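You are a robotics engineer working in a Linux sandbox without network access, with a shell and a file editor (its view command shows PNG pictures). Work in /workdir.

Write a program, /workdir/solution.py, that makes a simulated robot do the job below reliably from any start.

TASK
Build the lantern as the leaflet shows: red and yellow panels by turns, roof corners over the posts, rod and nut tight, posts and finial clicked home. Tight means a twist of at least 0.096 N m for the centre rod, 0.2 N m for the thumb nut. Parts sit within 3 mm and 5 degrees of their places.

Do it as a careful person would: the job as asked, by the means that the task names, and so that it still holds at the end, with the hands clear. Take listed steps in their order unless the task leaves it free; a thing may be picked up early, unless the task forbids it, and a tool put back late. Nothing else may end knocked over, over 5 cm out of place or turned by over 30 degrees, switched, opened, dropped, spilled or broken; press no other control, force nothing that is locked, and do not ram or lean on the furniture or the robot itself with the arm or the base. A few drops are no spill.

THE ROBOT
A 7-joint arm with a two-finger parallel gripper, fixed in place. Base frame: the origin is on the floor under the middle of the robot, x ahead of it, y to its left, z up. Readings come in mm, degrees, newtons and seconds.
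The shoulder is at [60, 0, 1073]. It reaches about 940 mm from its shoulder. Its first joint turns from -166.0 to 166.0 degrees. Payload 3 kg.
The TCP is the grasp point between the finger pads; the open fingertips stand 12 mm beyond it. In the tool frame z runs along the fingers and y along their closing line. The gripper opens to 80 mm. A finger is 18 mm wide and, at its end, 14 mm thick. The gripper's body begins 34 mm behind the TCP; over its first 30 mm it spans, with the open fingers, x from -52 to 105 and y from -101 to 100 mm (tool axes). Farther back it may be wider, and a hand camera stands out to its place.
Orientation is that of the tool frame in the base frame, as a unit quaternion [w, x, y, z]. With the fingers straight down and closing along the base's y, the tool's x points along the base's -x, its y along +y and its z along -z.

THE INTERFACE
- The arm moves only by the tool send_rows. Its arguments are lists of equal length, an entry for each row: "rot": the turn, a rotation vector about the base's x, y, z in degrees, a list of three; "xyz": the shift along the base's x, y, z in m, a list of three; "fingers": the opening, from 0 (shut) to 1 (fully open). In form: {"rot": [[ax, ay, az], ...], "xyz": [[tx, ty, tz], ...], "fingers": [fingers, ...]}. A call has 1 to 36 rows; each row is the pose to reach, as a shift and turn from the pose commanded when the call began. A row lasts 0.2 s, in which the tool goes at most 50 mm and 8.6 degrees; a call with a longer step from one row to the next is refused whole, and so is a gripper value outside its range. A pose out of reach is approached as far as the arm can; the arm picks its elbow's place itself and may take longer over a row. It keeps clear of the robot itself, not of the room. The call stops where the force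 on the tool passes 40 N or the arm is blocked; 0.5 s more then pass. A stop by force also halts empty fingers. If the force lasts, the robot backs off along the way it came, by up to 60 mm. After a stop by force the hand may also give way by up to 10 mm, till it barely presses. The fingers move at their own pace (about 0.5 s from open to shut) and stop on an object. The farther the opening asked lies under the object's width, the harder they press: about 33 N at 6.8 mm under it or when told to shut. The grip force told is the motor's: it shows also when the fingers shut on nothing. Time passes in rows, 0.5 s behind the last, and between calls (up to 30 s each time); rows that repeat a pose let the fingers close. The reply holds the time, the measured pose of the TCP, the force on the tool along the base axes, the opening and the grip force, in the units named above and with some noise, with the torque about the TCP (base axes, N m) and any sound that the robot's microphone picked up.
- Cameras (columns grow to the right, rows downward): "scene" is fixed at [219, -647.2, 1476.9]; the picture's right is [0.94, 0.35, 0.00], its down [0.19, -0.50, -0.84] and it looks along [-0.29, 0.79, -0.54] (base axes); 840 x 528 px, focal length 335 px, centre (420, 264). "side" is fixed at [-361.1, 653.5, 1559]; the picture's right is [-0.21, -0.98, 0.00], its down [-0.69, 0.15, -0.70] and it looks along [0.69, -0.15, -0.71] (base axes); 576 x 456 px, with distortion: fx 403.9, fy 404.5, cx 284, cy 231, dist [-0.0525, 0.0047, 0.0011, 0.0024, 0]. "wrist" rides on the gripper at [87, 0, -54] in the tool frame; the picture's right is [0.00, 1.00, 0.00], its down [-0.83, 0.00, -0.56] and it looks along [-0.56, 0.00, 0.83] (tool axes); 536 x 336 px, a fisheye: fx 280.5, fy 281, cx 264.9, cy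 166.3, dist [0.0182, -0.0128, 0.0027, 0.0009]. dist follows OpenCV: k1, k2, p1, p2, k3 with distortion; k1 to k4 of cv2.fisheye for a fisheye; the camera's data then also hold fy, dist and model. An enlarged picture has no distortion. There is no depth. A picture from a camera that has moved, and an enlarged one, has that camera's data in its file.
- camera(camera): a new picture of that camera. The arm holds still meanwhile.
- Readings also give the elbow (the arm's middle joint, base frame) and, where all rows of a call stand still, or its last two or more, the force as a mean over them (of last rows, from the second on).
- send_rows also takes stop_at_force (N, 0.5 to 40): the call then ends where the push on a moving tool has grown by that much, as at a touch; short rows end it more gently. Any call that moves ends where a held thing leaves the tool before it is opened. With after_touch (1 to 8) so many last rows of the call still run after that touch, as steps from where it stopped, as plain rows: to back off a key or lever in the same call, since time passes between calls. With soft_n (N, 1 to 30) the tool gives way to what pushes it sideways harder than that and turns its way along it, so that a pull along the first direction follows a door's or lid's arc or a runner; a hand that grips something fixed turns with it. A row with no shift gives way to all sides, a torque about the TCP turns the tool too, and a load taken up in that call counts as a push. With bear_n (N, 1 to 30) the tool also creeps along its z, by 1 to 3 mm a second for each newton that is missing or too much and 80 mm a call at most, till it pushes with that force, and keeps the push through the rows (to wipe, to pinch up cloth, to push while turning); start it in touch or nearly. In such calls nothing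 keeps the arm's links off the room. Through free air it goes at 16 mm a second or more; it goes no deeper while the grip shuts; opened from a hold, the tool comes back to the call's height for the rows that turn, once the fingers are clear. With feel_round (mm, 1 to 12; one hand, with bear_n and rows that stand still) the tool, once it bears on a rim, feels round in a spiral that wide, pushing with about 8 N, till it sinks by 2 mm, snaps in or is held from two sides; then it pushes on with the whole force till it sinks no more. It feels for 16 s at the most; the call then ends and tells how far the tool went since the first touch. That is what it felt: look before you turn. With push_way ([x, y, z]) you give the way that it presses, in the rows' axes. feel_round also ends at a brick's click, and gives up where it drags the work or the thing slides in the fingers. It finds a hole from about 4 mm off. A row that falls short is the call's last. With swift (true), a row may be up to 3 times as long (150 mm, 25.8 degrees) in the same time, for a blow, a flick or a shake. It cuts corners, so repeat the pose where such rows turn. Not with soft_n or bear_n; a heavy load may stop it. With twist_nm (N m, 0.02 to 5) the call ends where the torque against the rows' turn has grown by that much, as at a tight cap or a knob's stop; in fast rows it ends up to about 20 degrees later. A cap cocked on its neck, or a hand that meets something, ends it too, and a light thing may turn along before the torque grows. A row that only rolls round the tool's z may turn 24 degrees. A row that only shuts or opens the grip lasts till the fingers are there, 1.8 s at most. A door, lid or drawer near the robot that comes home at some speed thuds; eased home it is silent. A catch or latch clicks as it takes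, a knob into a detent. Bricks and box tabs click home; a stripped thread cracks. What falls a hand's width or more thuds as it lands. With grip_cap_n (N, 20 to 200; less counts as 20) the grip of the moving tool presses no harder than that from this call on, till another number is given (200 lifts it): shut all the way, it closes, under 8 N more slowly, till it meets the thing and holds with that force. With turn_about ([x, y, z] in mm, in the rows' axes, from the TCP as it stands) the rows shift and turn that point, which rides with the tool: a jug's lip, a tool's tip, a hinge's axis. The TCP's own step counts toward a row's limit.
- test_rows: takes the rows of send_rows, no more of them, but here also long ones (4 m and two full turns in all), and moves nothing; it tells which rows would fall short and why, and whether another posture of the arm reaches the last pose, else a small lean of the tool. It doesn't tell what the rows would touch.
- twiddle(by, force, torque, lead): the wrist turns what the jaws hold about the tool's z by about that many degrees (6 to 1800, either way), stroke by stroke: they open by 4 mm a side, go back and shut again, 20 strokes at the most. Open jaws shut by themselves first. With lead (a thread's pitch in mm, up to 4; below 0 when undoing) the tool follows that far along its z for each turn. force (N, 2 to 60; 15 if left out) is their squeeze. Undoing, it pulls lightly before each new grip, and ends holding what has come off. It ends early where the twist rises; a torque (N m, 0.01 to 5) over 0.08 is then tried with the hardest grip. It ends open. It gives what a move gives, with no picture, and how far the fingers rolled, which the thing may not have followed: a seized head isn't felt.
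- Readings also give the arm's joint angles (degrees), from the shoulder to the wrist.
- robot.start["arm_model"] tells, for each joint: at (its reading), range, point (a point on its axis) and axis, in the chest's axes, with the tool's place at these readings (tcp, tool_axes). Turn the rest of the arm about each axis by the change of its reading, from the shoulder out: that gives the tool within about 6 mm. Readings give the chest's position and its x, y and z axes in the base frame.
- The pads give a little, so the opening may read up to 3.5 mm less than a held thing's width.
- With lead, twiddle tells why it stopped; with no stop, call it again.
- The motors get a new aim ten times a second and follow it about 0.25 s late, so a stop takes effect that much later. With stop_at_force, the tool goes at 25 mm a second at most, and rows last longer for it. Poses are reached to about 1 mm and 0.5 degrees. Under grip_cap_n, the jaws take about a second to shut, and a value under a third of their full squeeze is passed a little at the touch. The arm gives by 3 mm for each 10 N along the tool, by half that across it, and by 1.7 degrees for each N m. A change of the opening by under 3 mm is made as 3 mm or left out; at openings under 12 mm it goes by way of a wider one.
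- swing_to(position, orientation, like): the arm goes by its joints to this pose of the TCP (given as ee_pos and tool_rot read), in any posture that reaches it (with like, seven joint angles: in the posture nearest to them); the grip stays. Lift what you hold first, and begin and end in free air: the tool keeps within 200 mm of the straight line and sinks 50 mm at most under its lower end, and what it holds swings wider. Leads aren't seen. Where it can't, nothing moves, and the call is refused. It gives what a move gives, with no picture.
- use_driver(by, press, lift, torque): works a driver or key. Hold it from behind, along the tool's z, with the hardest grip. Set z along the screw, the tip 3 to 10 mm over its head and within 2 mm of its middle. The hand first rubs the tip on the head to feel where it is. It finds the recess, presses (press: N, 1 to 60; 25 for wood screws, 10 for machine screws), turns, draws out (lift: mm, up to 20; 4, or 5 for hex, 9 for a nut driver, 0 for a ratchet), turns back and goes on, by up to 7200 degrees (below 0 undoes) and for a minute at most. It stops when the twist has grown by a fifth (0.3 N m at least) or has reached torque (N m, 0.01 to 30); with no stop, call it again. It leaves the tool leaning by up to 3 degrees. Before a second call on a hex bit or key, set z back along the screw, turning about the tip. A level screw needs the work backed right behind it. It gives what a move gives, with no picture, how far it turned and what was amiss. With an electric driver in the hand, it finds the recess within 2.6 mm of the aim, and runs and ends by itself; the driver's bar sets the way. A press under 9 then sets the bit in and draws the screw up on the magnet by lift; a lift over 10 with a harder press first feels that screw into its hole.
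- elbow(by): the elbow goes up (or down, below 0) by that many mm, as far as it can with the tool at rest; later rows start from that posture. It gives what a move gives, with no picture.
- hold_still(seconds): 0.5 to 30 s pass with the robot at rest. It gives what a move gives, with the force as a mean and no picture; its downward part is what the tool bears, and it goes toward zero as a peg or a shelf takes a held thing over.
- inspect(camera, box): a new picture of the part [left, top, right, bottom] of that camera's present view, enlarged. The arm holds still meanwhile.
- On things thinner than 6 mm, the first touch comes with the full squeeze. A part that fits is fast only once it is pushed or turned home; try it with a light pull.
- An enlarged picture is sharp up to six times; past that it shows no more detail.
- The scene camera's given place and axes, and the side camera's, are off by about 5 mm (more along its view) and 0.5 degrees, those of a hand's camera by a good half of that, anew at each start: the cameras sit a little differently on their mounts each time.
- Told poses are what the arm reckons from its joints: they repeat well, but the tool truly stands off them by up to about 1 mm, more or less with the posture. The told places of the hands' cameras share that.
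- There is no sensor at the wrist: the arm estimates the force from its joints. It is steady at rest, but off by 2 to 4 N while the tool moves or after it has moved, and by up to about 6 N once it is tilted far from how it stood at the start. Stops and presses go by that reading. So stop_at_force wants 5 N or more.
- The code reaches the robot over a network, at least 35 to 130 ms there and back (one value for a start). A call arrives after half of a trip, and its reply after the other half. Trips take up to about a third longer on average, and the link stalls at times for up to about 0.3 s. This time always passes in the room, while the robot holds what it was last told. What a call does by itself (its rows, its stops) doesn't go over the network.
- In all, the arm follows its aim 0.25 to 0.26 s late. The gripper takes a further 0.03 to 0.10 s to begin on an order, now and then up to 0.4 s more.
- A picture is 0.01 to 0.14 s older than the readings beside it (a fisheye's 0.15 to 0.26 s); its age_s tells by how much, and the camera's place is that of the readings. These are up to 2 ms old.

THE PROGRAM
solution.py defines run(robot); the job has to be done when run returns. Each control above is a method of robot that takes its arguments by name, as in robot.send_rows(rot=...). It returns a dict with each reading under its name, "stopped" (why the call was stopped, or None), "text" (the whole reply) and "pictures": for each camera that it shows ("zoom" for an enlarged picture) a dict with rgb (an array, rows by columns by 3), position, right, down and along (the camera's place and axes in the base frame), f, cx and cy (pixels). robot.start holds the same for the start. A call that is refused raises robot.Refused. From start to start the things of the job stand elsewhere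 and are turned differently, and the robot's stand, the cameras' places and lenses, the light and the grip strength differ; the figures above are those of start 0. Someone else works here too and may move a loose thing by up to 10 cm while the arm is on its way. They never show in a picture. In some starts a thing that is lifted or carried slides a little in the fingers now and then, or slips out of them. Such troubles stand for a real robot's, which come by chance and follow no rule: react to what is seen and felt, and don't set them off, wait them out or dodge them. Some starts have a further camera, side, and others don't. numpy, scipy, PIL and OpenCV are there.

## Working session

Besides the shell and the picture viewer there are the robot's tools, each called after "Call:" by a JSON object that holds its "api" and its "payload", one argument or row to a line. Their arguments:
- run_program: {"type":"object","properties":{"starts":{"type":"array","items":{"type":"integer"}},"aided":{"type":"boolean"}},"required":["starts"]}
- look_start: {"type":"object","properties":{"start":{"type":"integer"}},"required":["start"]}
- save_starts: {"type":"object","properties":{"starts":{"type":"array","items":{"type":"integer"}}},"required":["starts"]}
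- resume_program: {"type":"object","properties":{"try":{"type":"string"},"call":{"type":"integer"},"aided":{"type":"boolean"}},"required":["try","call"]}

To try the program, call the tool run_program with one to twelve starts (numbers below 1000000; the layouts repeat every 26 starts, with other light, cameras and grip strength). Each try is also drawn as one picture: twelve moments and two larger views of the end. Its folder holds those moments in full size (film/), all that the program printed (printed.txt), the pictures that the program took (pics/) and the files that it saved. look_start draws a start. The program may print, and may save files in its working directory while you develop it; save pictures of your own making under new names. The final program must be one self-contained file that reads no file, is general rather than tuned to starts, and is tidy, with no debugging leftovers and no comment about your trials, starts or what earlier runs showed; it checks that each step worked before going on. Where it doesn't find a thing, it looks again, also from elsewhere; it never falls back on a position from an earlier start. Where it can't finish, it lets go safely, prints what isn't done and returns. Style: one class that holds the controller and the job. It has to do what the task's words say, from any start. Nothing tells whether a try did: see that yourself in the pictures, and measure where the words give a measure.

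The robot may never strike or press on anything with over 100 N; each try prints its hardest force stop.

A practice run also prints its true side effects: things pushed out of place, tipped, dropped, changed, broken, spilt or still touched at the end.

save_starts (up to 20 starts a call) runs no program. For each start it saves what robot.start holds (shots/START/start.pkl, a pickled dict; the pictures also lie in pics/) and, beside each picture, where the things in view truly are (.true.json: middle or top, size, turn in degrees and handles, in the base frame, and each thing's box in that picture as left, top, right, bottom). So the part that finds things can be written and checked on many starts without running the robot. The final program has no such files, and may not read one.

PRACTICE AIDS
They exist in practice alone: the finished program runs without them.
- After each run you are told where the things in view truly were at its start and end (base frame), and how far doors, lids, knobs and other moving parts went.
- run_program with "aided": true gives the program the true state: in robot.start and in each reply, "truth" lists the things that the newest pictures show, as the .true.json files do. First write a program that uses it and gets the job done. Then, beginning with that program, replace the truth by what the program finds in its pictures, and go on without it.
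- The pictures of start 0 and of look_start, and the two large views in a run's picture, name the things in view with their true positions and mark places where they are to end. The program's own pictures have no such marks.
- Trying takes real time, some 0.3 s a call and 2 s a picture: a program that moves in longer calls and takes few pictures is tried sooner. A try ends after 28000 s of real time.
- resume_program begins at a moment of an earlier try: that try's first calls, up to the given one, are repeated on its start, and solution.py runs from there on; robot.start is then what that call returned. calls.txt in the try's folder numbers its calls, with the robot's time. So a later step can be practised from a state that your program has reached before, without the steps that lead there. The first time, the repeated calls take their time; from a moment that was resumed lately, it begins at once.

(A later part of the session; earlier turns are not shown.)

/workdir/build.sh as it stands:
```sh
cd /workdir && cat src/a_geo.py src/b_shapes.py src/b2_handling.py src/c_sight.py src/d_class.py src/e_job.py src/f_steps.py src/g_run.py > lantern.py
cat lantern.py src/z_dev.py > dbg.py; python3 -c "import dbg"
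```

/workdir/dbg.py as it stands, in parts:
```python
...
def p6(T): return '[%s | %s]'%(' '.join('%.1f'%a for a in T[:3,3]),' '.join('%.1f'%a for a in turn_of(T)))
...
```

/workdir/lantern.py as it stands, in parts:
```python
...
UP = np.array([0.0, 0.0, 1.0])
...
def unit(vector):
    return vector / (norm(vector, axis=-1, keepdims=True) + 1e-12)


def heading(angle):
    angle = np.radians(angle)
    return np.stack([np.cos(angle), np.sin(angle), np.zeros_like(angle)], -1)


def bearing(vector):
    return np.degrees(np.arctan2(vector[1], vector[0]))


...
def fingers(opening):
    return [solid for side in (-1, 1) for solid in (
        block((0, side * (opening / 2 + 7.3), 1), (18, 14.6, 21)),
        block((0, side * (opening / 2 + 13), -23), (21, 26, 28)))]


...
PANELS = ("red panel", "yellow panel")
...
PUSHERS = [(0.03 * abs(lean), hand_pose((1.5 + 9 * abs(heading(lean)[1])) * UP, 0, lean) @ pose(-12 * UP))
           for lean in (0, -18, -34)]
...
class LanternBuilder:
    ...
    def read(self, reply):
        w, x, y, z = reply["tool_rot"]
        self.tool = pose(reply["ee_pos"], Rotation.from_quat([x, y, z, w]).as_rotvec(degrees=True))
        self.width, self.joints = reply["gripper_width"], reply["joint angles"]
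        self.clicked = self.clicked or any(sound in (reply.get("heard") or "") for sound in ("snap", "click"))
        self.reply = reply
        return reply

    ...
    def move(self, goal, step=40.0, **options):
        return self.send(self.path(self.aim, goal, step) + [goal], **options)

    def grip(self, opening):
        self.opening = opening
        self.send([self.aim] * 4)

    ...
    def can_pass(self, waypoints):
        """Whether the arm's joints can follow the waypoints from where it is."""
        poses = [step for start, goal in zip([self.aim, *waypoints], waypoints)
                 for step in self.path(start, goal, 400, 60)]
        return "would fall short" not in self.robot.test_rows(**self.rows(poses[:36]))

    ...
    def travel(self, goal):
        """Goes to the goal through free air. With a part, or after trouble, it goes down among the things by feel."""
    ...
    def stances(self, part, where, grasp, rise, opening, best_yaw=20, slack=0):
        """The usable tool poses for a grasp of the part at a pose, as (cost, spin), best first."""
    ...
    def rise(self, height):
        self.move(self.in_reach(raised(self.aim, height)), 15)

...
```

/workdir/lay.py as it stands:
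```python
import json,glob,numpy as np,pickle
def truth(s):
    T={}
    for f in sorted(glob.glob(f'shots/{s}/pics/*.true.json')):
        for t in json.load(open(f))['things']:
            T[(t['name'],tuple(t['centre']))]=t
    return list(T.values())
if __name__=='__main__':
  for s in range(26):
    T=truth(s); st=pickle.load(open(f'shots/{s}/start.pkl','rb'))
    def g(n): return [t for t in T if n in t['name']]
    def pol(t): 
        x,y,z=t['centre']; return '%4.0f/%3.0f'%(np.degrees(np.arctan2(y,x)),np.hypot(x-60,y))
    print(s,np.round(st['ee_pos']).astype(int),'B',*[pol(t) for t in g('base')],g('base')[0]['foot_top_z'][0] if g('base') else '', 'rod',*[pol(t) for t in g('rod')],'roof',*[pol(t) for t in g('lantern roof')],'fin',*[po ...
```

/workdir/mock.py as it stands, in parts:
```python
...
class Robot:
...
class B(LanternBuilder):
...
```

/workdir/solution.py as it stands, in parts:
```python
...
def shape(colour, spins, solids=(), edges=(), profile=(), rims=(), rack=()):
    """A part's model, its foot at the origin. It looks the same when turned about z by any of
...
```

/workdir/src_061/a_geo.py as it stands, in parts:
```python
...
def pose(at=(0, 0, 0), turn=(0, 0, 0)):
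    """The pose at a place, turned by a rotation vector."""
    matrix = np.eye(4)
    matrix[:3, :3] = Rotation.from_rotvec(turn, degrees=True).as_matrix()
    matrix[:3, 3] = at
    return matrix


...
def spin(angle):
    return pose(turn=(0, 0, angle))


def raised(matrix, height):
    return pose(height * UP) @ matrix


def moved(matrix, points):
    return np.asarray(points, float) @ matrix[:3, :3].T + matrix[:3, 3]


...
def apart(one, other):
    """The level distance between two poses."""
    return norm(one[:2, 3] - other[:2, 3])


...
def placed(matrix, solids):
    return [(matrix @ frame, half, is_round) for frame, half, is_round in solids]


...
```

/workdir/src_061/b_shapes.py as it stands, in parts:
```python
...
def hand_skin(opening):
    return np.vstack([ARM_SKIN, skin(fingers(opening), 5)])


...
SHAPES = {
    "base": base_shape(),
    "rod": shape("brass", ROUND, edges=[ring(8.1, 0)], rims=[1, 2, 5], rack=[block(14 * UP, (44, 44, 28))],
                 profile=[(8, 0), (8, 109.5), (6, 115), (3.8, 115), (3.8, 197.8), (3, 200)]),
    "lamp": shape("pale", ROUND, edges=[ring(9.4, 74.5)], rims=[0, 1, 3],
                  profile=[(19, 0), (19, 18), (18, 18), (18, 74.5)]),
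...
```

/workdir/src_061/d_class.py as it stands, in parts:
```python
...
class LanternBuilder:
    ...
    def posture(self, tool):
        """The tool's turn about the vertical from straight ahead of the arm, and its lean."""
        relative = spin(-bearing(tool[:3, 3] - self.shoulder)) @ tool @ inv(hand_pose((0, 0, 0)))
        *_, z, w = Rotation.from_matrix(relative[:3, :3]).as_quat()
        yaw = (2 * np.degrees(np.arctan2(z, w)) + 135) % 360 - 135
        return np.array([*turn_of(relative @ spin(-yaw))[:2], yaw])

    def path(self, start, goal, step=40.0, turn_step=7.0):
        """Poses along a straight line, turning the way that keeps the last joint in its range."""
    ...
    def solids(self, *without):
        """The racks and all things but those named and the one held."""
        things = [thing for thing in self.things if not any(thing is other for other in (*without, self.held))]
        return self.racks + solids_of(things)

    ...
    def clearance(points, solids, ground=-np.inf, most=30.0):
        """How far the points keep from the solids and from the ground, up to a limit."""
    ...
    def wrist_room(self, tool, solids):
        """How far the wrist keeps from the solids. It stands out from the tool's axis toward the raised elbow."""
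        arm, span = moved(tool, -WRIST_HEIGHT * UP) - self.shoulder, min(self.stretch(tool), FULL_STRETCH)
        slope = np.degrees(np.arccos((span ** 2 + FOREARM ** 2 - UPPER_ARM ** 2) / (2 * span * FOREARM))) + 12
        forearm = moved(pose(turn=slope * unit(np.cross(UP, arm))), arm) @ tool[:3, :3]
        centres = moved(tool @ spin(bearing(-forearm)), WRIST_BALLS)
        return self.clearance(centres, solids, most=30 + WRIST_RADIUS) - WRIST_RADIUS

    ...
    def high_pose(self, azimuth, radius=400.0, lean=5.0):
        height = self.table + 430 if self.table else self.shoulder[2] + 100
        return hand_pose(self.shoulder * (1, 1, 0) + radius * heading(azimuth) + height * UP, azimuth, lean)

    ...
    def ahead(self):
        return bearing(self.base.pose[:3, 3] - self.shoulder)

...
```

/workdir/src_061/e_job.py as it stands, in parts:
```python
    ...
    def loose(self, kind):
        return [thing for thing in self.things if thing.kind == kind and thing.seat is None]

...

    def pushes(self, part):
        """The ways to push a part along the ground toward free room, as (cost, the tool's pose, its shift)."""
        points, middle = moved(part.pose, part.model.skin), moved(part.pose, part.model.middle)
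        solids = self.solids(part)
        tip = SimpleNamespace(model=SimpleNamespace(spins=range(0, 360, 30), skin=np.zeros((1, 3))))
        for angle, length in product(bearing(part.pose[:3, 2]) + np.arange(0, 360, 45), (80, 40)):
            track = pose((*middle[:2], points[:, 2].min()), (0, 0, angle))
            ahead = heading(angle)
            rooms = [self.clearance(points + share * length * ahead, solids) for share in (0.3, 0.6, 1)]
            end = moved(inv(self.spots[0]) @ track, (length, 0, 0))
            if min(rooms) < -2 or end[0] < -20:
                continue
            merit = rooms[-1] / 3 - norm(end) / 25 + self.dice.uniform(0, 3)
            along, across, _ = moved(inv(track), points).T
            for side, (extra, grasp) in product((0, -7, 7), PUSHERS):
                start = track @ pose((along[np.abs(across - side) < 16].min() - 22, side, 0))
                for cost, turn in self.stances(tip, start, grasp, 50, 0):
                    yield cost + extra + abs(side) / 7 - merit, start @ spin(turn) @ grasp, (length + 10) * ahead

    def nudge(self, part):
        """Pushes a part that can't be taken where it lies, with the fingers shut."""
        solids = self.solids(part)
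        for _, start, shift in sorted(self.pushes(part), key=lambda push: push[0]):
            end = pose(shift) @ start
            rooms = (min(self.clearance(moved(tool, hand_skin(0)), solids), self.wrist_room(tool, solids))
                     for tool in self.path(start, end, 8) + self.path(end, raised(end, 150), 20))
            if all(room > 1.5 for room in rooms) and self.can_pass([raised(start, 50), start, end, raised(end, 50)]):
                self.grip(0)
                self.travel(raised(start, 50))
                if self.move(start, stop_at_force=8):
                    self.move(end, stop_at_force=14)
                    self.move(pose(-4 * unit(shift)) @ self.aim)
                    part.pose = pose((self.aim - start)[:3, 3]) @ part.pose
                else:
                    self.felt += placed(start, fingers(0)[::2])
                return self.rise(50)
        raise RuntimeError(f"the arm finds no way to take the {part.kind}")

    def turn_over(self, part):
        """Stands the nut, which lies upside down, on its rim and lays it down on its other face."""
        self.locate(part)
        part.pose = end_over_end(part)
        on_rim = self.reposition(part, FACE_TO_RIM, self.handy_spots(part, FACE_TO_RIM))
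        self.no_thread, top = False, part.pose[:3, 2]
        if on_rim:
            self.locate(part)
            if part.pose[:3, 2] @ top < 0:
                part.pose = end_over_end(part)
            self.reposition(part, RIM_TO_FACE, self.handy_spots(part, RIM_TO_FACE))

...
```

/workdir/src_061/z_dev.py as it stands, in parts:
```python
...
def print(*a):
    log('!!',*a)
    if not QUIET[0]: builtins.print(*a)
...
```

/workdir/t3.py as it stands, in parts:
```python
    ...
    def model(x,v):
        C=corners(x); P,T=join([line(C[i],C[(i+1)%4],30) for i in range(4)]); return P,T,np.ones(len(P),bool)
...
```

```bash
cd /workdir && ls runs/061_start134/pics | tail -12; ls runs/061_start134/film; sed -n 1720,1802p solution.py
```

```text
480_zoom.json
480_zoom.png
483_zoom.json
483_zoom.png
485_zoom.json
485_zoom.png
489_zoom.json
489_zoom.png
491_zoom.json
491_zoom.png
493_zoom.json
493_zoom.png
00_0s.png
01_31s.png
02_86s.png
03_110s.png
04_142s.png
05_326s.png
06_407s.png
07_505s.png
08_624s.png
09_771s.png
10_992s.png
11_1214s.png
    def fetch(self, part, seat):
        """Takes a part for its seat. It is looked for anew unless it stands untouched in its rack."""
        way = HANDLING[part.kind]
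        if way.aside:
            self.watch_lantern(way)
        if self.no_thread and part.kind == "nut":
            self.turn_over(part)
        for _ in range(5):
            if self.troubles or not way.racked:
                self.locate(part)
            choice = self.plan(part, way, [self.base.pose @ seat])
            if choice:
                return self.pick(part, way, *choice[:2])
            if self.troubles:
                self.rescue(part)
            self.troubles = max(self.troubles, 1)
            self.unwind()
        raise RuntimeError(f"the {part.kind} does not stay upright")

    def fasten(self, part):
        """Makes a part that sits on its seat fast, and checks it."""
        way = HANDLING[part.kind]
        if part.kind in ("roof", "nut"):
            self.square_roof()
        if way.twist:
            self.tighten(part)
        if way.clicks and not self.clicked:
            self.confirm(part, 6)
            self.press_home(part)
        self.confirm(part)
        turn = self.roof_turn() if part.kind == "nut" else 0
        if abs(turn) > 4:
            self.roof_allowance = np.clip(self.roof_allowance - turn / 2, -2.5, 2.5)
            self.loosen(part)
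            raise RuntimeError("the roof has turned with the nut")

    def fill(self, kind, seat):
        """Gets a part of this kind into the seat."""
        if not self.loose(kind):
            self.survey([name for name in LEAST_SCORE if name.split()[0] in kind])
        part = min(self.loose(kind), key=lambda thing: apart(thing.pose, pose(self.shoulder)), default=None)
        if part is None:
            raise RuntimeError(f"no {kind} was found")
        self.felt = []
        for attempt in range(8):
            self.troubles = attempt
            try:
                self.unwind(thoroughly=attempt > 0)
                if part.seat is None:
                    self.fetch(part, seat)
                    self.install(seat)
                return self.fasten(part)
            except (RuntimeError, self.robot.Refused) as trouble:
                print(f"Trying again, as {trouble}.")
                self.back_off(seat)
                if part.seat is not None and not self.misplacement(part):
                    part.seat = None
        raise RuntimeError(f"the {kind} could not be fitted")

    def build(self):
        for attempt in range(3):
            try:
                self.find_base()
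                break
            except RuntimeError:
                if attempt == 2:
                    raise
        self.survey(LEAST_SCORE)
        self.spots += [pose(roof.pose[:3, 3], (0, 0, self.ahead())) for roof in self.loose("roof")]
        for kind, seats in STEPS:
            for seat in sorted(seats, key=lambda seat: -apart(self.base.pose @ seat, pose(self.shoulder))):
                self.fill(kind, seat)
                self.to_do.remove(kind)
        self.rise(60)


def run(robot):
    builder = LanternBuilder(robot)
    try:
        builder.build()
        print("The lantern is built.")
    except (RuntimeError, robot.Refused) as trouble:
        print(f"Stopped, as {trouble}. Not fitted: {', '.join(builder.to_do)}.")
```

```bash
cd /workdir && python3 - <<'E'
import cv2,numpy as np
ims=[cv2.imread(f'runs/061_start134/pics/{k}_zoom.png') for k in (489,491,493,485)]
ims=[cv2.resize(i,(640,int(640*i.shape[0]/i.shape[1]))) for i in ims]
h=max(i.shape[0] for i in ims)
ims=[np.pad(i,((0,h-i.shape[0]),(0,0),(0,0))) for i in ims]
cv2.imwrite('v/s134.png',np.vstack([np.hstack(ims[:2]),np.hstack(ims[2:])]))
E
cat mock2.py | head -80; sed -n 1083,1135p solution.py
```

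```text
from mock import *
class R(B):
    def best_match(s,part,*a): return SimpleNamespace(pose=part.pose,score=1)
    def locate(s,part): pass
    def pick(s,part,way,*a):
        W=[r.way for r in RESCUES[part.kind]]+[FACE_TO_RIM.way]
        s.ways+='H' if way is HANDLING[part.kind] else str([w is way for w in W].index(True)); B.pick(s,part,way,*a)
    def nudge(s,part):
        try: B.nudge(s,part); s.ways+='N'
        except RuntimeError: pickle.dump(dict(k=s.k,part=part,things=s.things,racks=s.racks,spots=s.spots),open('v/nw_%d_%d.pkl'%(s.k,len(s.out)),'wb')); raise
    def put_down(s,where):
        part=s.held; B.put_down(s,where)
        if part.kind=='nut':
            t=tilt_of(where); c=moved(where,part.model.middle); a=bearing(where[:3,2]); c[2]=moved(where,part.model.skin)[:,2].min()+(14.4 if t>60 else 6.25)
            part.pose=pose(c,(0,0,a))@pose(turn=(0,90 if t>60 else 0,0))@pose(-part.model.middle)
    def fill(s,kind,seat):
        s.now=kind; part=min(s.loose(kind),key=lambda t:apart(t.pose,pose(s.shoulder))); P=part.pose; rng=s.rng
        if kind=='nut':
            s.ways=''; s.no_thread=True; s.troubles=1; s.aim=s.tool=s.robot.T=s.high_pose(s.ahead())
            try: s.fetch(part,seat); s.out.append('flip:'+s.ways)
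            except RuntimeError as e: s.out.append('flip:%s!%s'%(s.ways,e))
            s.held=None; s.opening=60; part.pose=P
        if kind in RESCUES and (kind in('rod','lamp','finial','nut') or rng.random()<0.5):
            for rep in range(2 if kind in('rod','lamp') else 1):
                while 1:
                    u=rng.random(); c=(1-u)*P[:3,3]+u*s.base.pose[:3,3]+rng.normal(0,60,3); loc=moved(inv(s.spots[0]),c); c[2]=740+8*(abs(loc[1])>130)
                    part.pose=pose(c,(0,0,rng.uniform(0,360)))@tilted_rests(kind,90,90*(rng.random()<0.75))[0]
                    if -40<loc[0]<290 and s.clearance(moved(part.pose,part.model.skin),s.solids(part),-np.inf)>0.5: break
                s.troubles=1; s.ways=''; s.aim=s.tool=s.robot.T=s.high_pose(s.ahead()); t=time.time(); where=(loc[:2].round(),round((bearing(part.pose[:3,2])-s.ahead())%360))
                try: s.fetch(part,seat); s.out.append('%s:%s'%(kind[:3],s.ways))
                except RuntimeError as e: s.out.append('%s:%s!(%s %s %s)'%(kind[:3],s.ways,str(e)[:18],*where))
                s.held=None; s.opening=60
        part.seat=seat; part.pose=s.base.pose@seat
for k in map(int,sys.argv[1:]):
    t=time.time(); r=Robot(k); b=R(r); b.k=k; r.b=b; b.seen={}; b.notes=[]; b.out=[]; b.rng=np.random.default_rng(k); b.rise=lambda h:None
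    b.build(); print(k,sum('!' in o for o in b.out),len(b.out),*[o for o in b.out if len(o.split(':')[1])>2 and o[4:] not in('10H','21H')],'room',r.worst['-room'][:2],'%.0fs'%(time.time()-t),flush=True)
    def ahead(self):
        return bearing(self.base.pose[:3, 3] - self.shoulder)

    def table_view(self, side, lean=5.0):
        """A wide view of the table, from so many degrees beside the base."""
        distance = apart(self.base.pose, pose(self.shoulder))
        return self.overview(self.ahead() + side, distance - (180 - abs(side) if lean > 0 else 100), lean)

    def survey(self, kinds):
        """Finds the things of these kinds, with further views where one doesn't show."""
        views = [self.table_view(side) for side in (33, 0, -27)]
        if len(self.things) == 1:
            wood = project(views[1], moved(self.base.pose, self.base.model.inside * 0.5 + 20 * UP))
            wood_tint = np.median(sample(tint(views[1].image), wood[None])[0], 0)
            self.cast[:] = np.clip(wood_tint - (0.45, 0.24), -0.12, 0.12)
        further = [15, -15, 48, -42]
        for kind in kinds:
            spread = (15, 15, 2, 0, 0, 4) if kind == "leaflet" else (5, 5, 1, 0, 0, 2 if "row" in kind else 6)
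            thing = self.search(kind, views, self.rests(kind), self.bare_places(views), spread)
            while thing.score < LEAST_SCORE[kind] and further:
                views.append(self.table_view(further.pop(0), -5))
                thing = self.search(kind, views, self.rests(kind), self.bare_places(views), spread)
            if thing.score >= LEAST_SCORE[kind]:
                self.racks += placed(thing.pose, thing.model.rack)
                self.things += self.unracked(thing, views) if "row" in kind else [thing]

    def rests(self, kind):
        """The ways in which a kind of thing is laid out."""
        tray = (self.table + TRAY_HEIGHT) * UP
        if kind == "leaflet":
            return [pose((self.table + 2) * UP, (0, 0, self.ahead() + a)) @ pose(turn=(0, -60, 0))
                    for a in range(-40, 41, 8)]
        if kind == "finial":
            lying = [pose(height * UP, (0, tilt, 0)) @ pose(-SHAPES[kind].middle)
                     for tilt, height in ((83, 11), (60, 8.3))]
            return [pose(tray)] + [pose(tray, (0, 0, angle)) @ rest for angle in range(0, 360, 30) for rest in lying]
        if "row" in kind:
            return [pose(tray, (0, 0, self.ahead() + angle)) for angle in range(-30, 31, 3)]
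        spins = SHAPES[kind].spins
        angles = [0] if spins is ROUND else range(0, spins[1], 6)
        return [pose(tray + (6.5 if kind == "frame" else 0) * UP, (0, 0, angle)) for angle in angles]

    def unracked(self, row, views):
        """The six parts of a row."""
        parts = []
        for place in ROW:
            kind, where = "post", row.pose @ pose(place)
            if row.kind == "panel row":
                top = moved(where, [(x, 0, z) for x in range(-20, 21, 8) for z in (120, 125, 130)])
                kind = max(("red", "yellow"), key=lambda colour: colour_share(likeness(views, colour), top)) + " panel"
            parts.append(SimpleNamespace(kind=kind, model=SHAPES[kind], pose=where, seat=None))
        return parts
```

View /workdir/v/s134.png

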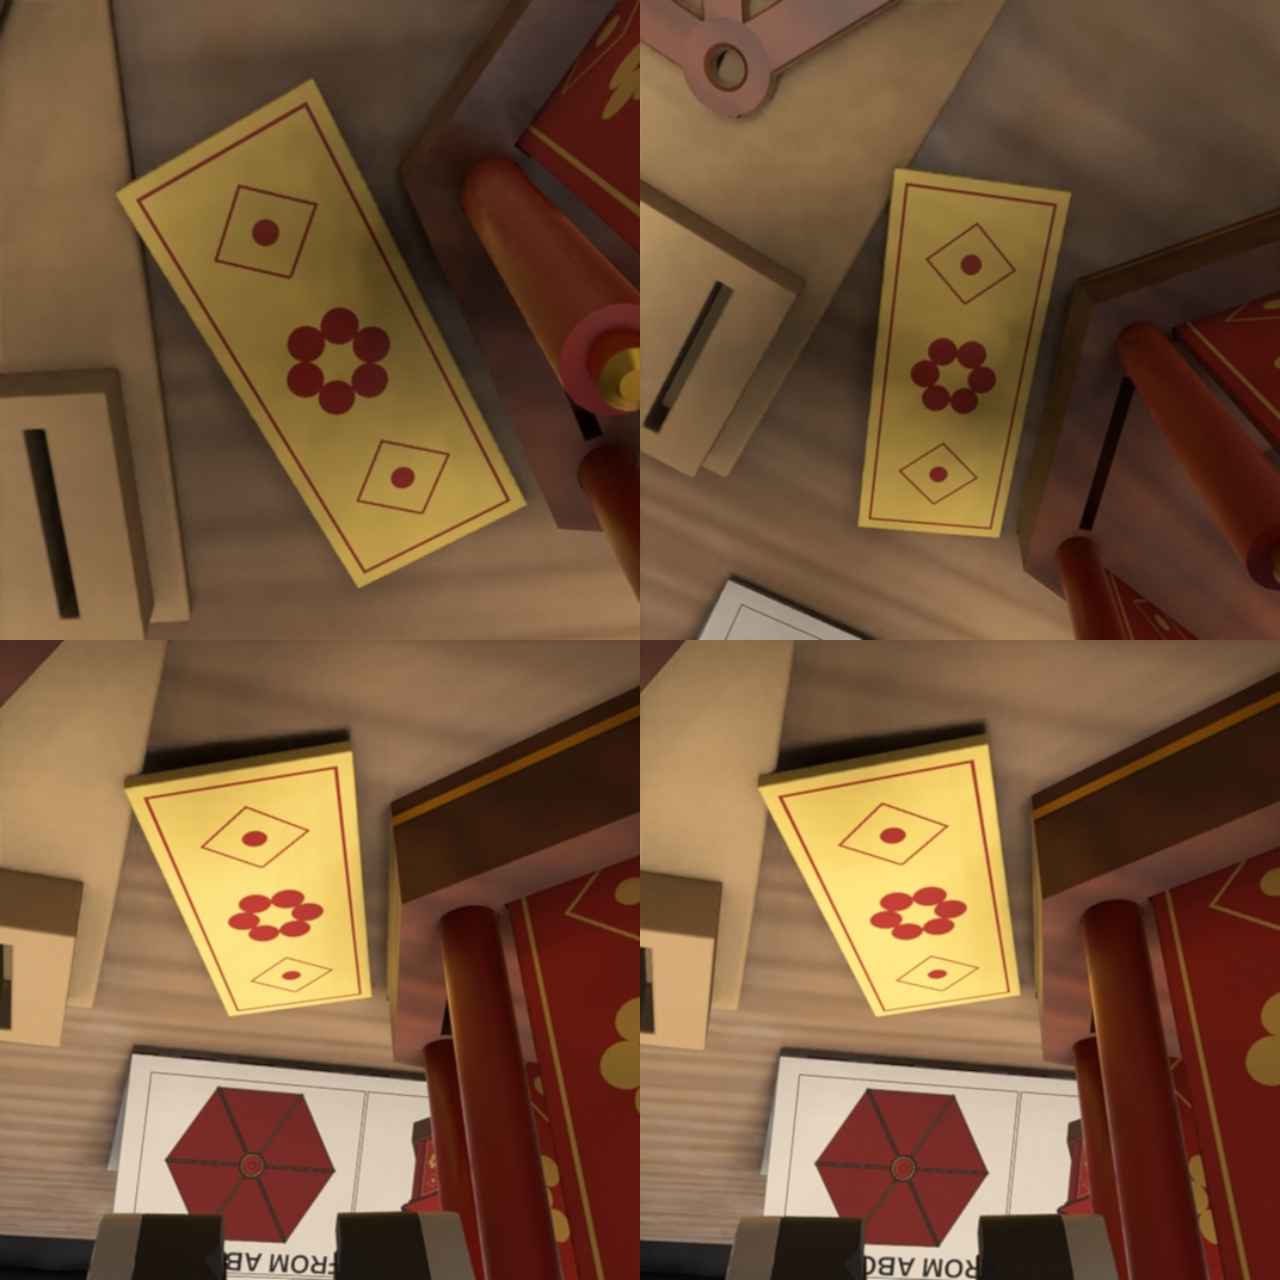

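```bash
cd /workdir && sed -n 1045,1082p solution.py; grep -n "def hand_skin" -B22 -A16 solution.py; grep -n "def hand_pose" -A6 solution.py; ls shots | tr '\n' ' '; python3 - <<'E'
from lay import truth
for t in truth(134%26): print(t['name'],t['centre'],t['yaw'])
E
```

```text
    def find_base(self):
        """Sweeps round from where the hand is till the base shows, and measures it."""
        self.things = []
        here = np.clip(np.round(bearing(self.tool[:3, 3] - self.shoulder) / 30) * 30, 0, 60)
        rests = [pose(height * UP, (0, 0, angle)) for angle in range(0, 60, 12)
                 for height in self.shoulder[2] - np.arange(220, 450, 16)]
        views = [self.overview(here)]
        for azimuth in sorted({30, 60, 0, 90, -30, -60} - {here}, key=lambda a: abs(a - (here + 35) / 2)):
            views.append(self.overview(azimuth))
            base = self.search("base", views, rests, self.floor_plan(10), (8, 8, 8, 0, 0, 5))
            if base.score > 0.45:
                self.base, self.table, base.seat = base, base.pose[2, 3], np.eye(4)
                self.things.append(base)
                return self.calibrate()
        raise RuntimeError("the base was not found")

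    def calibrate(self):
        """Looks at the base from all sides to learn how the camera sits on the hand."""
        views, top = [], moved(self.base.pose, BASE_HEIGHT * UP)
        for yaw, lean in ((-90, 0), (0, -25), (0, 0), (0, 20), (90, 0), (180, 0)):
            self.travel(self.viewpoint(top, yaw, lean, 250 + 2 * max(lean, 0)))
            views.append(self.look_at(moved(self.base.pose, self.base.model.edges[:, :3])))
        for _ in range(4):
            rough = max((self.fit(views, self.base, raised(self.base.pose, height), (5, 5, 5, 0, 0, 2),
                                  mount_spread=(2.5, 2.5, 2.5, 0.4, 0.4, 0.4)) for height in (0, -7, 7, -14, 14)),
                        key=lambda found: found.support)
            self.base.pose = rough.pose
            if rough.support > 0.78:
                break
        for view in views:
            view.camera = view.camera @ rough.mount
        fine = self.fit(views, self.base, rough.pose, (2, 2, 2, 0, 0, 1), mount_spread=(1, 1, 1, 0.3, 0.3, 0.3))
        if fine.support < 0.78:
            raise RuntimeError("the base could not be measured")
        self.base.pose, self.table, self.mount = fine.pose, fine.pose[2, 3], self.mount @ rough.mount @ fine.mount
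        facing = pose(self.base.pose[:3, 3], (0, 0, self.ahead()))
        self.spots = [facing @ pose((-150, y, 0)) for y in (0, -45, 45, -90, 90)]

160-SOCKET_CIRCLE = 78.0
161-GROOVE_CIRCLE = 67.55
162-CORNERS = range(0, 360, 60)
163-ROW = np.array([(0, y, 0) for y in range(-125, 126, 50)], float)
164-
165-PALM = [block((0, 0, -49), (38, 202, 26)), block((0, 0, -88), (48, 202, 54)),
166-        block((-41, 0, -66), (24, 40, 36)), block((92, 0, -69), (26, 28, 24), (0, -34, 0)),
167-        block((55, 0, -85), (62, 12, 10), (0, -24, 0))]
168-ARM_SKIN = np.vstack([skin(PALM, 6), skin([block((0, 0, -135), (76, 190, 40)), drum(50, -270, -115)], 14)])
169-WRIST_HEIGHT = 207.0
170-WRIST_OFFSET = 88.0
171-WRIST_RADIUS = 52.0
172-WRIST_BALLS = np.vstack([moved(spin(angle), [(WRIST_OFFSET, y, -WRIST_HEIGHT) for y in (0, 70)])
173-                         for angle in (-20, 20)])
174-
175-
176-def fingers(opening):
177-    return [solid for side in (-1, 1) for solid in (
178-        block((0, side * (opening / 2 + 7.3), 1), (18, 14.6, 21)),
179-        block((0, side * (opening / 2 + 13), -23), (21, 26, 28)))]
180-
181-
182:def hand_skin(opening):
183-    return np.vstack([ARM_SKIN, skin(fingers(opening), 5)])
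184-
185-
186-def line(start, end, pitch=4.0):
187-    """Points along an edge, each with the edge's direction."""
188-    start, end = np.array(start, float), np.array(end, float)
189-    count = max(2, int(norm(end - start) / pitch))
190-    share = (np.arange(count)[:, None] + 0.5) / count
191-    return np.hstack([start + share * (end - start), np.tile(unit(end - start), (count, 1))])
192-
193-
194-def ring(radius, height, at=(0, 0, 0), angles=np.arange(7.5, 360, 15)):
195-    return np.hstack([at + radius * heading(angles) + height * UP, heading(angles + 90)])
196-
197-
198-def loop(corners, pitch=4.0):
71:def hand_pose(at, yaw=0, lean=0):
72-    """Fingers down, the camera looking along yaw; a lean above 0 lowers the camera's side."""
73-    return pose(at, (0, 0, yaw)) @ pose(turn=(0, 180 - lean, 0))
74-
75-
76-def grid(radius, step):
77-    """Level points that fill a circle round the origin."""
0 1 10 11 12 13 14 15 16 17 18 19 2 20 21 22 23 24 25 3 4 5 6 7 8 9 lantern base [379.0, 477.0, 763.0] -52.0
red panel [569.0, 392.0, 814.0] -135.0
yellow panel [675.0, 286.0, 814.0] -135.0
red panel [605.0, 357.0, 814.0] -135.0
yellow panel [711.0, 251.0, 814.0] -135.0
red panel [640.0, 322.0, 814.0] -135.0
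yellow panel [746.0, 216.0, 814.0] -135.0
tube lamp [680.0, 163.0, 785.0] 57.0
spoked top frame [509.0, 240.0, 760.0] -45.0
lantern roof [167.0, 611.0, 772.0] 128.0
centre rod [99.0, 757.0, 848.0] 45.0
thumb nut [577.0, 119.0, 754.0] 65.0
roof finial [25.0, 682.0, 764.0] 45.0
corner post [152.0, 824.0, 820.0] 45.0
corner post [187.0, 788.0, 820.0] 45.0
corner post [223.0, 753.0, 820.0] 45.0
```

```bash
cd /workdir && sed -n '150,200p' src/z_dev.py; cat probe.py | tail -30; ls -d runs/*_start4 runs/*_start56 runs/*_start82 runs/*_start108 runs/*start30 2>/dev/null; nproc
```

```text
        s.save('step%02d'%(s.step+1)); s.step+=1; log('--- step',s.step,kind,'at',p6(seat)); LanternBuilder.fill(s,kind,seat)
    def find_base(s):
        if s.base is None: LanternBuilder.find_base(s)
    def calibrate(s):
        LanternBuilder.calibrate(s); log('mount',p6(s.mount))
    def survey(s,kinds):
        if len(s.things)==1 or kinds is not LEAST_SCORE: LanternBuilder.survey(s,kinds); log('cast',s.cast,len(s.things))
def devrun(robot,state=None,job=None):
    b=Dev(robot,state)
    try: (job or LanternBuilder.build)(b); print('DONE')
    except Exception: print(traceback.format_exc()[-500:])
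    b.save('end'); builtins.print('step',b.step,'real %.0f s'%(time.time()-b.t0),'sim',b.reply.get('t'))
def ld(f):
    import glob,os
    d=pickle.load(open(f,'rb'))
    D=os.path.dirname(f); C=[int(l.split()[0]) for l in open(D+'/calls.txt') if l.split()[-1] in('camera','inspect')]
    P=sorted(glob.glob(D+'/pics/*.png'),key=lambda p:int(os.path.basename(p).split('_')[0])); M=dict(zip(C[::-1],P[::-1]))
    for v in d['views']:
        g=[M[v.n]]; v.file=g[0]; v.image=cv2.GaussianBlur(cv2.imread(g[0])[:,:,::-1].astype(np.float32),(0,0),0.8); v.edges=edge_field(v.image)
    d['model']=d.get('model') or SHAPES[d['kind']]
    return d
def refit(f,**k):
    d={**ld(f),**k}; t=time.time(); r=fit_outline(d['views'],d['model'],d['pose'],d['spread'],others=d['others'],**d['o']); return d,r

def drops(b):
    b.find_base(); b.survey(LEAST_SCORE); b.spots+=[pose(r.pose[:3,3],(0,0,b.ahead())) for r in b.loose("roof")]; b.quick=True; QUIET[0]=1
    rng=np.random.default_rng(int(b.base.pose[0,3]*10)); fails=0
    for kind,seats in STEPS:
        for seat in sorted(seats,key=lambda seat:-apart(b.base.pose@seat,pose(b.shoulder))):
            b.drop=int(rng.random()<(0.5 if kind in PANELS else 0.15)); b.drop_low=b.drop and rng.random()<0.4
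            if kind=='nut': b.no_thread=rng.random()<0.7; b.drop=b.drop_low=0; b.fake=1
            try: b.fill(kind,seat)
            except (RuntimeError,KeyError) as e:
                print('GAVE UP',kind,e)
                part=min(b.loose(kind),key=lambda t:apart(t.pose,pose(b.shoulder)),default=None)
                if kind in('rod','frame','roof','nut'): return
                if getattr(b,'current',None) is not None and b.current.seat is None: b.current.kind='junk'

def lying(kind,centre,yaw,**k):
    def job(b):
        b.grip(80); b.find_base(); b.survey([n for n in LEAST_SCORE if n!=kind])
        b.things.append(SimpleNamespace(kind=kind,model=SHAPES[kind],seat=None,pose=pose(centre,(0,0,yaw))@pose(turn=(0,90,0))@pose(-SHAPES[kind].middle)))
        b.quick=True; b.fill(kind,dict(STEPS)[kind][0])
    return job

def mid(robot):
    """Makes a resumed start look like a first one."""
    import glob
    s0=pickle.load(open(sorted(glob.glob('/workdir/shots/*/start.pkl'))[0],'rb'))
    robot.start['arm_model']=s0['arm_model']; robot.start['pictures']=robot.camera(camera='wrist')['pictures']
    return robot
                if drop or b.troubles: out.append('%s%s:%d'%(kind,'*'*drop+'L'*(drop and late),b.troubles))
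            except (RuntimeError,KeyError) as e:
                print('GAVE UP',kind,e); out.append('%s%s:FAIL'%(kind,'*'*drop+'L'*(drop and late)))
                if kind in('rod','frame','roof','nut'): builtins.print(out); return
                if getattr(b,'current',None) is not None and b.current.seat is None: b.current.kind='junk'
    builtins.print(out)

def again(robot,*states):
    """Resumes at whichever saved state matches, and has another go at the part that was given up."""
    st=min(states,key=lambda st:norm(pickle.load(open('/workdir/runs/%s/%s.pkl'%st[:2],'rb'))['tool'][:3,3]-robot.start['ee_pos']))
    def job(b):
        kind=st[2]; junk=[t for t in b.things if t.kind=='junk']
        if junk:
            for t in b.loose(kind): t.kind='other'
            junk[0].kind=kind; junk[0].model=SHAPES[kind]
        seat=[S for S in dict(STEPS)[kind] if not any(t.kind==kind and t.seat is not None and apart(t.seat,S)<5 for t in b.things)][0]
        b.fill(kind,seat)
    devrun(robot,st[:2],job)
def run(robot):
    b=LanternBuilder(mid(robot)); b.opening=0
    def show(tag):
        r=b.reply; t=robot.camera(camera='scene')['truth']
        builtins.print(tag,r['ee_pos'],'aimz %.1f'%b.aim[2,3],r['ft_force'],(r.get('stopped') or '')[:30],r.get('heard'),[(x['name'][-4:],x['centre'],x['yaw'],x['tilt']) for x in t if x['name'][-4:] in('base',' nut')])
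    send=b.send
    def sent(*a,**k):
        r=send(*a,**k); show(len(a[0])); return r
    b.send=sent
    S=b.stroke(b.aim[:3,3],b.posture(b.aim)[2]+100); b.send(S); builtins.print('fast',b.holds_fast())
    b.move(raised(b.aim,-3),2); b.move(raised(b.aim,3),2)
    b.send(S[::-1]); b.send(b.stroke(b.aim[:3,3],-18)); builtins.print('fast',b.holds_fast())
runs/038_start4
runs/042_start56
runs/045_start82
runs/048_start82
runs/055_start108
2
```

```bash
cd /workdir && ls runs/045_start82/*.pkl runs/042_start56/step*.pkl runs/038_start4/step*.pkl | grep -v fit | tr '\n' ' '; grep -n "^--- step" runs/042_start56/log.txt runs/045_start82/log.txt | grep -i yellow; python3 - <<'E'
from dbg import *
for f in ('runs/045_start82/step12.pkl','runs/042_start56/step12.pkl'):
    try: d=pickle.load(open(f,'rb'))
    except Exception as e: builtins.print(f,e); continue
    builtins.print(f,list(d))
    for t in d['things']: builtins.print(t.kind,p6(t.pose),t.seat is not None)
E
```

```text
runs/038_start4/step01.pkl runs/038_start4/step02.pkl runs/038_start4/step03.pkl runs/038_start4/step04.pkl runs/038_start4/step05.pkl runs/038_start4/step06.pkl runs/038_start4/step07.pkl runs/038_start4/step08.pkl runs/038_start4/step09.pkl runs/038_start4/step10.pkl runs/038_start4/step11.pkl runs/038_start4/step12.pkl runs/038_start4/step13.pkl runs/038_start4/step14.pkl runs/038_start4/step15.pkl runs/038_start4/step16.pkl runs/038_start4/step17.pkl runs/038_start4/step18.pkl runs/042_start56/step01.pkl runs/042_start56/step02.pkl runs/042_start56/step03.pkl runs/042_start56/step04.pkl runs/042_start56/step05.pkl runs/042_start56/step06.pkl runs/042_start56/step07.pkl runs/042_start56/step08.pkl runs/042_start56/step09.pkl runs/042_start56/step10.pkl runs/042_start56/step11.pkl runs/042_start56/step12.pkl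 runs/042_start56/step13.pkl runs/042_start56/step14.pkl runs/042_start56/step15.pkl runs/042_start56/step16.pkl runs/042_start56/step17.pkl runs/042_start56/step18.pkl runs/042_start56/log.txt:183:--- step 12 yellow panel at [0.0 67.5 16.0 | 0.0 0.0 180.0]
runs/042_start56/log.txt:196:--- step 13 yellow panel at [58.5 -33.8 16.0 | 0.0 0.0 60.0]
runs/042_start56/log.txt:209:--- step 14 yellow panel at [-58.5 -33.8 16.0 | 0.0 0.0 -60.0]
runs/045_start82/step12.pkl [Errno 2] No such file or directory: 'runs/045_start82/step12.pkl'
runs/042_start56/step12.pkl ['k', 'step', 'skip', 'shoulder', 'mount', 'cast', 'table', 'base', 'spots', 'things', 'racks', 'held', 'hold', 'way', 'origin', 'roof_grip', 'clicked', 'troubles', 'dice', 'to_do', 'tool', 'width', 'joints', 'aim', 'opening', 'wide_view', 'batch', 'lows', 'calls']
base [379.3 476.5 739.9 | 0.0 0.0 8.1] True
leaflet [438.8 630.2 746.0 | 25.0 -56.3 43.3] False
roof [166.6 609.7 748.0 | 0.0 0.0 67.6] False
frame [510.0 240.7 753.8 | 0.0 0.0 15.1] False
post [408.4 548.8 755.9 | 0.0 0.0 98.1] True
post [456.5 487.4 755.9 | 0.0 0.0 68.1] True
post [331.2 537.9 755.9 | 0.0 0.0 83.1] True
post [427.4 415.1 755.9 | 0.0 0.0 83.1] True
post [302.1 465.5 755.9 | 0.0 0.0 68.1] True
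post [350.2 404.1 755.9 | 0.0 0.0 68.1] True
yellow panel [746.6 215.9 747.1 | 0.0 0.0 44.9] False
yellow panel [711.2 251.3 747.1 | 0.0 0.0 44.9] False
yellow panel [675.9 286.7 747.1 | 0.0 0.0 44.9] False
red panel [388.8 409.6 755.9 | 0.0 0.0 8.1] True
red panel [316.6 501.7 755.9 | 0.0 0.0 68.1] True
red panel [432.5 518.1 755.9 | 0.0 0.0 128.1] True
rod [379.3 476.5 773.9 | -0.0 -0.0 -156.9] True
lamp [379.3 476.5 773.9 | 0.0 0.0 83.1] True
nut [578.3 118.8 747.5 | 0.0 0.0 0.0] False
finial [24.4 680.7 747.7 | 0.0 0.0 0.0] Falsels: cannot access 'runs/045_start82/*.pkl': No such file or directory
grep: runs/045_start82/log.txt: No such file or directory
```

```bash
cd /workdir && cat > t31.py <<'E'
from mock import *
def scene():
    r=Robot(4); b=B(r); r.b=b; b.k=4; b.seen={}; b.notes=[]
    d=pickle.load(open('runs/042_start56/step12.pkl','rb'))
    for k in ('shoulder','table','base','spots','things','racks'): setattr(b,k,d[k])
    for t in b.things: t.model=SHAPES.get(t.kind,t.model)
    part=min(b.loose('yellow panel'),key=lambda t:apart(t.pose,pose(b.shoulder)))
    part.pose=pose((488,423,746),(0,0,70))@pose(turn=(0,93.4,0))@spin(90)@pose(-part.model.middle)
    b.troubles=1; b.aim=b.tool=r.T=b.high_pose(b.ahead())
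    return b,part
if __name__=='__main__':
    b,part=scene(); solids=b.solids(part)
    print([ (t.kind,[(s[0][:3,3],s[1]) for s in placed(t.pose,t.model.solids)]) for t in b.things if t.kind=='leaflet'])
    t=time.time(); P=sorted(b.pushes(part),key=lambda p:p[0]); print(len(P),time.time()-t)
    for c,start,shift in P[:30]:
        end=pose(shift)@start
        rooms=[min(b.clearance(moved(tool,hand_skin(0)),solids),b.wrist_room(tool,solids)) for tool in b.path(start,end,8)+b.path(end,raised(end,150),20)]
        print(round(c,1),start[:3,3],b.posture(start),shift,np.array(rooms).min())
E
python3 t31.py
```

```text
[('leaflet', [(array([490.2, 687.1, 874.9]), array([150., 210.,   2.]))])]
42 4.270183324813843
13.9 [457.9 340.3 753.6] [-0.   0.  59.4] [17.1 47.   0. ] -4.680037486631363
14.9 [451.3 342.7 753.6] [-0.   0.  58.8] [17.1 47.   0. ] -4.4748919403583685
14.9 [464.5 337.9 753.6] [-0.   0.  60.1] [17.1 47.   0. ] -1.1253121642052744
16.2 [457.9 340.3 753.6] [-0.   0.  59.4] [30.8 84.6  0. ] -30.905593035713316
16.5 [457.9 340.3 753.6] [  0.    0.  -60.6] [17.1 47.   0. ] -3.5613870637313534
16.5 [457.9 340.3 753.6] [-0.   0.  89.4] [17.1 47.   0. ] -5.611063040030834
16.6 [457.9 340.3 753.6] [ -0.   -0.  119.4] [17.1 47.   0. ] -5.636229039073557
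17.2 [451.3 342.7 753.6] [-0.   0.  58.8] [30.8 84.6  0. ] -31.21622228254524
17.2 [464.5 337.9 753.6] [-0.   0.  60.1] [30.8 84.6  0. ] -28.72612367057458
17.5 [451.3 342.7 753.6] [-0.  -0.  88.8] [17.1 47.   0. ] -7.232627723957796
17.5 [464.5 337.9 753.6] [-0.  -0.  90.1] [17.1 47.   0. ] -2.025939732740137
17.8 [454.8 341.4 755.8] [ 15.7   8.8 -60.9] [17.1 47.   0. ] -5.858417415540724
18.8 [457.9 340.3 753.6] [  0.    0.  -60.6] [30.8 84.6  0. ] -30.905593035713316
18.9 [457.9 340.3 753.6] [-0.   0.  89.4] [30.8 84.6  0. ] -30.905593035713316
19.0 [457.9 340.3 753.6] [ -0.   -0.  119.4] [30.8 84.6  0. ] -30.905593035713373
19.0 [461.4 339.  755.8] [ 15.6   8.9 -60.2] [17.1 47.   0. ] -5.678457262525561
19.3 [461.6 340.9 755.8] [  9.1  15.5 -30.4] [17.1 47.   0. ] -6.414772517140036
19.8 [464.5 337.9 753.6] [ -0.    0.  -59.9] [17.1 47.   0. ] -3.5296341783627323
19.9 [451.3 342.7 753.6] [-0.  -0.  88.8] [30.8 84.6  0. ] -31.216222282545292
19.9 [464.5 337.9 753.6] [-0.  -0.  90.1] [30.8 84.6  0. ] -28.72612367057458
20.0 [464.5 337.9 753.6] [  0.   -0.  120.1] [17.1 47.   0. ] 0.9295837783203531
20.1 [454.8 341.4 755.8] [ 15.7   8.8 -60.9] [30.8 84.6  0. ] -6.393533291483342
20.3 [468.1 338.6 755.8] [  8.9  15.6 -29.7] [17.1 47.   0. ] -1.7541969215299025
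21.4 [461.4 339.  755.8] [ 15.6   8.9 -60.2] [30.8 84.6  0. ] -6.407953171552638
21.5 [451.3 342.7 753.6] [ -0.    0.  -61.2] [17.1 47.   0. ] -4.775530949512378
21.7 [451.3 342.7 753.6] [  0.   -0.  118.8] [17.1 47.   0. ] -5.811656541286753
21.7 [461.6 340.9 755.8] [  9.1  15.5 -30.4] [30.8 84.6  0. ] -7.1774606503158145
22.2 [464.5 337.9 753.6] [ -0.    0.  -59.9] [30.8 84.6  0. ] -28.726123670574594
22.4 [464.5 337.9 753.6] [  0.   -0.  120.1] [30.8 84.6  0. ] -28.726123670574566
22.7 [468.1 338.6 755.8] [  8.9  15.6 -29.7] [30.8 84.6  0. ] -5.7019038475138215
```

```bash
cd /workdir && cat ed.py | head -20 && python3 - <<'E'
s=open('src/e_job.py').read()
a=s.index('    def pushes(self, part):'); b=s.index('    def turn_over(self, part):')
new='''    def pushes(self, part):
        """The ways to slide a part along the ground toward free room, as (cost, the tool's pose, its shift,
        whether it drags). The fingers push from behind, or drag a panel that lies flat by its face."""
        points, middle = moved(part.pose, part.model.skin), moved(part.pose, part.model.middle)
        solids, flat = self.solids(part), part.kind in PANELS and abs(part.pose[2, 1]) > 0.98
        face = [middle + offset * part.pose[:3, 2] + 4 * UP for offset in (-46, 0, 46) if flat]
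        tip = SimpleNamespace(model=SimpleNamespace(spins=range(0, 360, 30), skin=np.zeros((1, 3))))
        for angle, length in product(bearing(part.pose[:3, 2]) + np.arange(0, 360, 45), (80, 40)):
            track = pose((*middle[:2], points[:, 2].min()), (0, 0, angle))
            ahead = heading(angle)
            rooms = [self.clearance(points + share * length * ahead, solids) for share in (0.3, 0.6, 1)]
            end = moved(inv(self.spots[0]) @ track, (length, 0, 0))
            if min(rooms) < -2 or end[0] < -20:
                continue
            merit = rooms[-1] / 3 - norm(end) / 25 + self.dice.uniform(0, 3)
            along, across, _ = moved(inv(track), points).T
            starts = [(extra + abs(side) / 7, track @ pose((along[np.abs(across - side) < 16].min() - 22, side, 0)),
                       grasp, False) for side, (extra, grasp) in product((0, -7, 7), PUSHERS)]
            starts += [(3, pose(spot, (0, 0, angle)), PUSHERS[0][1], True)
                       for spot in face if (spot - middle) @ ahead > -5]
            for extra, start, grasp, drags in starts:
                for cost, turn in self.stances(tip, start, grasp, 50, 0):
                    yield cost + extra - merit, start @ spin(turn) @ grasp, (length + 10 * (not drags)) * ahead, drags

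    def nudge(self, part):
        """Slides a part that can't be taken where it lies, with the fingers shut."""
        solids = self.solids(part)
        for _, start, shift, drags in sorted(self.pushes(part), key=lambda push: push[0]):
            end = pose(shift) @ start
            rooms = (min(self.clearance(moved(tool, hand_skin(0)), solids), self.wrist_room(tool, solids))
                     for tool in self.path(start, end, 8) + self.path(end, raised(end, 150), 20))
            if all(room > 1.5 for room in rooms) and self.can_pass([raised(start, 50), start, end, raised(end, 50)]):
                self.grip(0)
                self.travel(raised(start, 50))
                if self.move(start, stop_at_force=8):
                    (self.drag if drags else self.push)(shift)
                    part.pose = pose((self.aim - start)[:3, 3] * (1, 1, 0)) @ part.pose
                else:
                    self.felt += placed(start, fingers(0)[::2])
                return self.rise(50)
        raise RuntimeError(f"the arm finds no way to take the {part.kind}")

    def push(self, shift):
        self.move(pose(shift) @ self.aim, stop_at_force=14)
        self.move(pose(-4 * unit(shift)) @ self.aim)

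    def drag(self, shift):
        """Sets the fingertips on what lies just below them and draws it along under a light pressure."""
        if not self.move(raised(self.aim, -14), 0.7, stop_at_force=7):
            self.move(pose(shift) @ self.aim, 3, bear_n=8, stop_at_force=20)
            self.aim = self.tool

'''
open('src/e_job.py','w').write(s[:a]+new+s[b:])
E
bash build.sh && awk 'length>120' lantern.py | wc -l && sed -i 's/for c,start,shift in P/for c,start,shift,dr in P/; s/np.array(rooms).min())/np.array(rooms).min(),dr)/' t31.py && python3 t31.py | head -20
```

```text
def sub(f,a,b,n=1):
    s=open(f).read(); assert s.count(a)>=1,(f,a); assert n==0 or s.count(a)==n,(f,a,s.count(a)); open(f,'w').write(s.replace(a,b))
def between(f,a,b,new):
    s=open(f).read(); i=s.index(a); j=s.index(b,i) if b else len(s); open(f,'w').write(s[:i]+new+s[j:])
A='src/a_geo.py'; J='src/e_job.py'; F='src/f_steps.py'; H='src/b2_handling.py'; D='src/d_class.py'; S='src/b_shapes.py'; C='src/c_sight.py'; Z='src/z_dev.py'
0
[('leaflet', [(array([490.2, 687.1, 874.9]), array([150., 210.,   2.]))])]
42 5.1768622398376465
13.9 [457.9 340.3 753.6] [-0.   0.  59.4] [17.1 47.   0. ] -4.680037486631363 False
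14.9 [451.3 342.7 753.6] [-0.   0.  58.8] [17.1 47.   0. ] -4.4748919403583685 False
14.9 [464.5 337.9 753.6] [-0.   0.  60.1] [17.1 47.   0. ] -1.1253121642052744 False
16.2 [457.9 340.3 753.6] [-0.   0.  59.4] [30.8 84.6  0. ] -30.905593035713316 False
16.5 [457.9 340.3 753.6] [  0.    0.  -60.6] [17.1 47.   0. ] -3.5613870637313534 False
16.5 [457.9 340.3 753.6] [-0.   0.  89.4] [17.1 47.   0. ] -5.611063040030834 False
16.6 [457.9 340.3 753.6] [ -0.   -0.  119.4] [17.1 47.   0. ] -5.636229039073557 False
17.2 [451.3 342.7 753.6] [-0.   0.  58.8] [30.8 84.6  0. ] -31.21622228254524 False
17.2 [464.5 337.9 753.6] [-0.   0.  60.1] [30.8 84.6  0. ] -28.72612367057458 False
17.5 [451.3 342.7 753.6] [-0.  -0.  88.8] [17.1 47.   0. ] -7.232627723957796 False
17.5 [464.5 337.9 753.6] [-0.  -0.  90.1] [17.1 47.   0. ] -2.025939732740137 False
17.8 [454.8 341.4 755.8] [ 15.7   8.8 -60.9] [17.1 47.   0. ] -5.858417415540724 False
18.8 [457.9 340.3 753.6] [  0.    0.  -60.6] [30.8 84.6  0. ] -30.905593035713316 False
18.9 [457.9 340.3 753.6] [-0.   0.  89.4] [30.8 84.6  0. ] -30.905593035713316 False
19.0 [457.9 340.3 753.6] [ -0.   -0.  119.4] [30.8 84.6  0. ] -30.905593035713373 False
19.0 [461.4 339.  755.8] [ 15.6   8.9 -60.2] [17.1 47.   0. ] -5.678457262525561 False
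19.3 [461.6 340.9 755.8] [  9.1  15.5 -30.4] [17.1 47.   0. ] -6.414772517140036 False
19.8 [464.5 337.9 753.6] [ -0.    0.  -59.9] [17.1 47.   0. ] -3.5296341783627323 False
```

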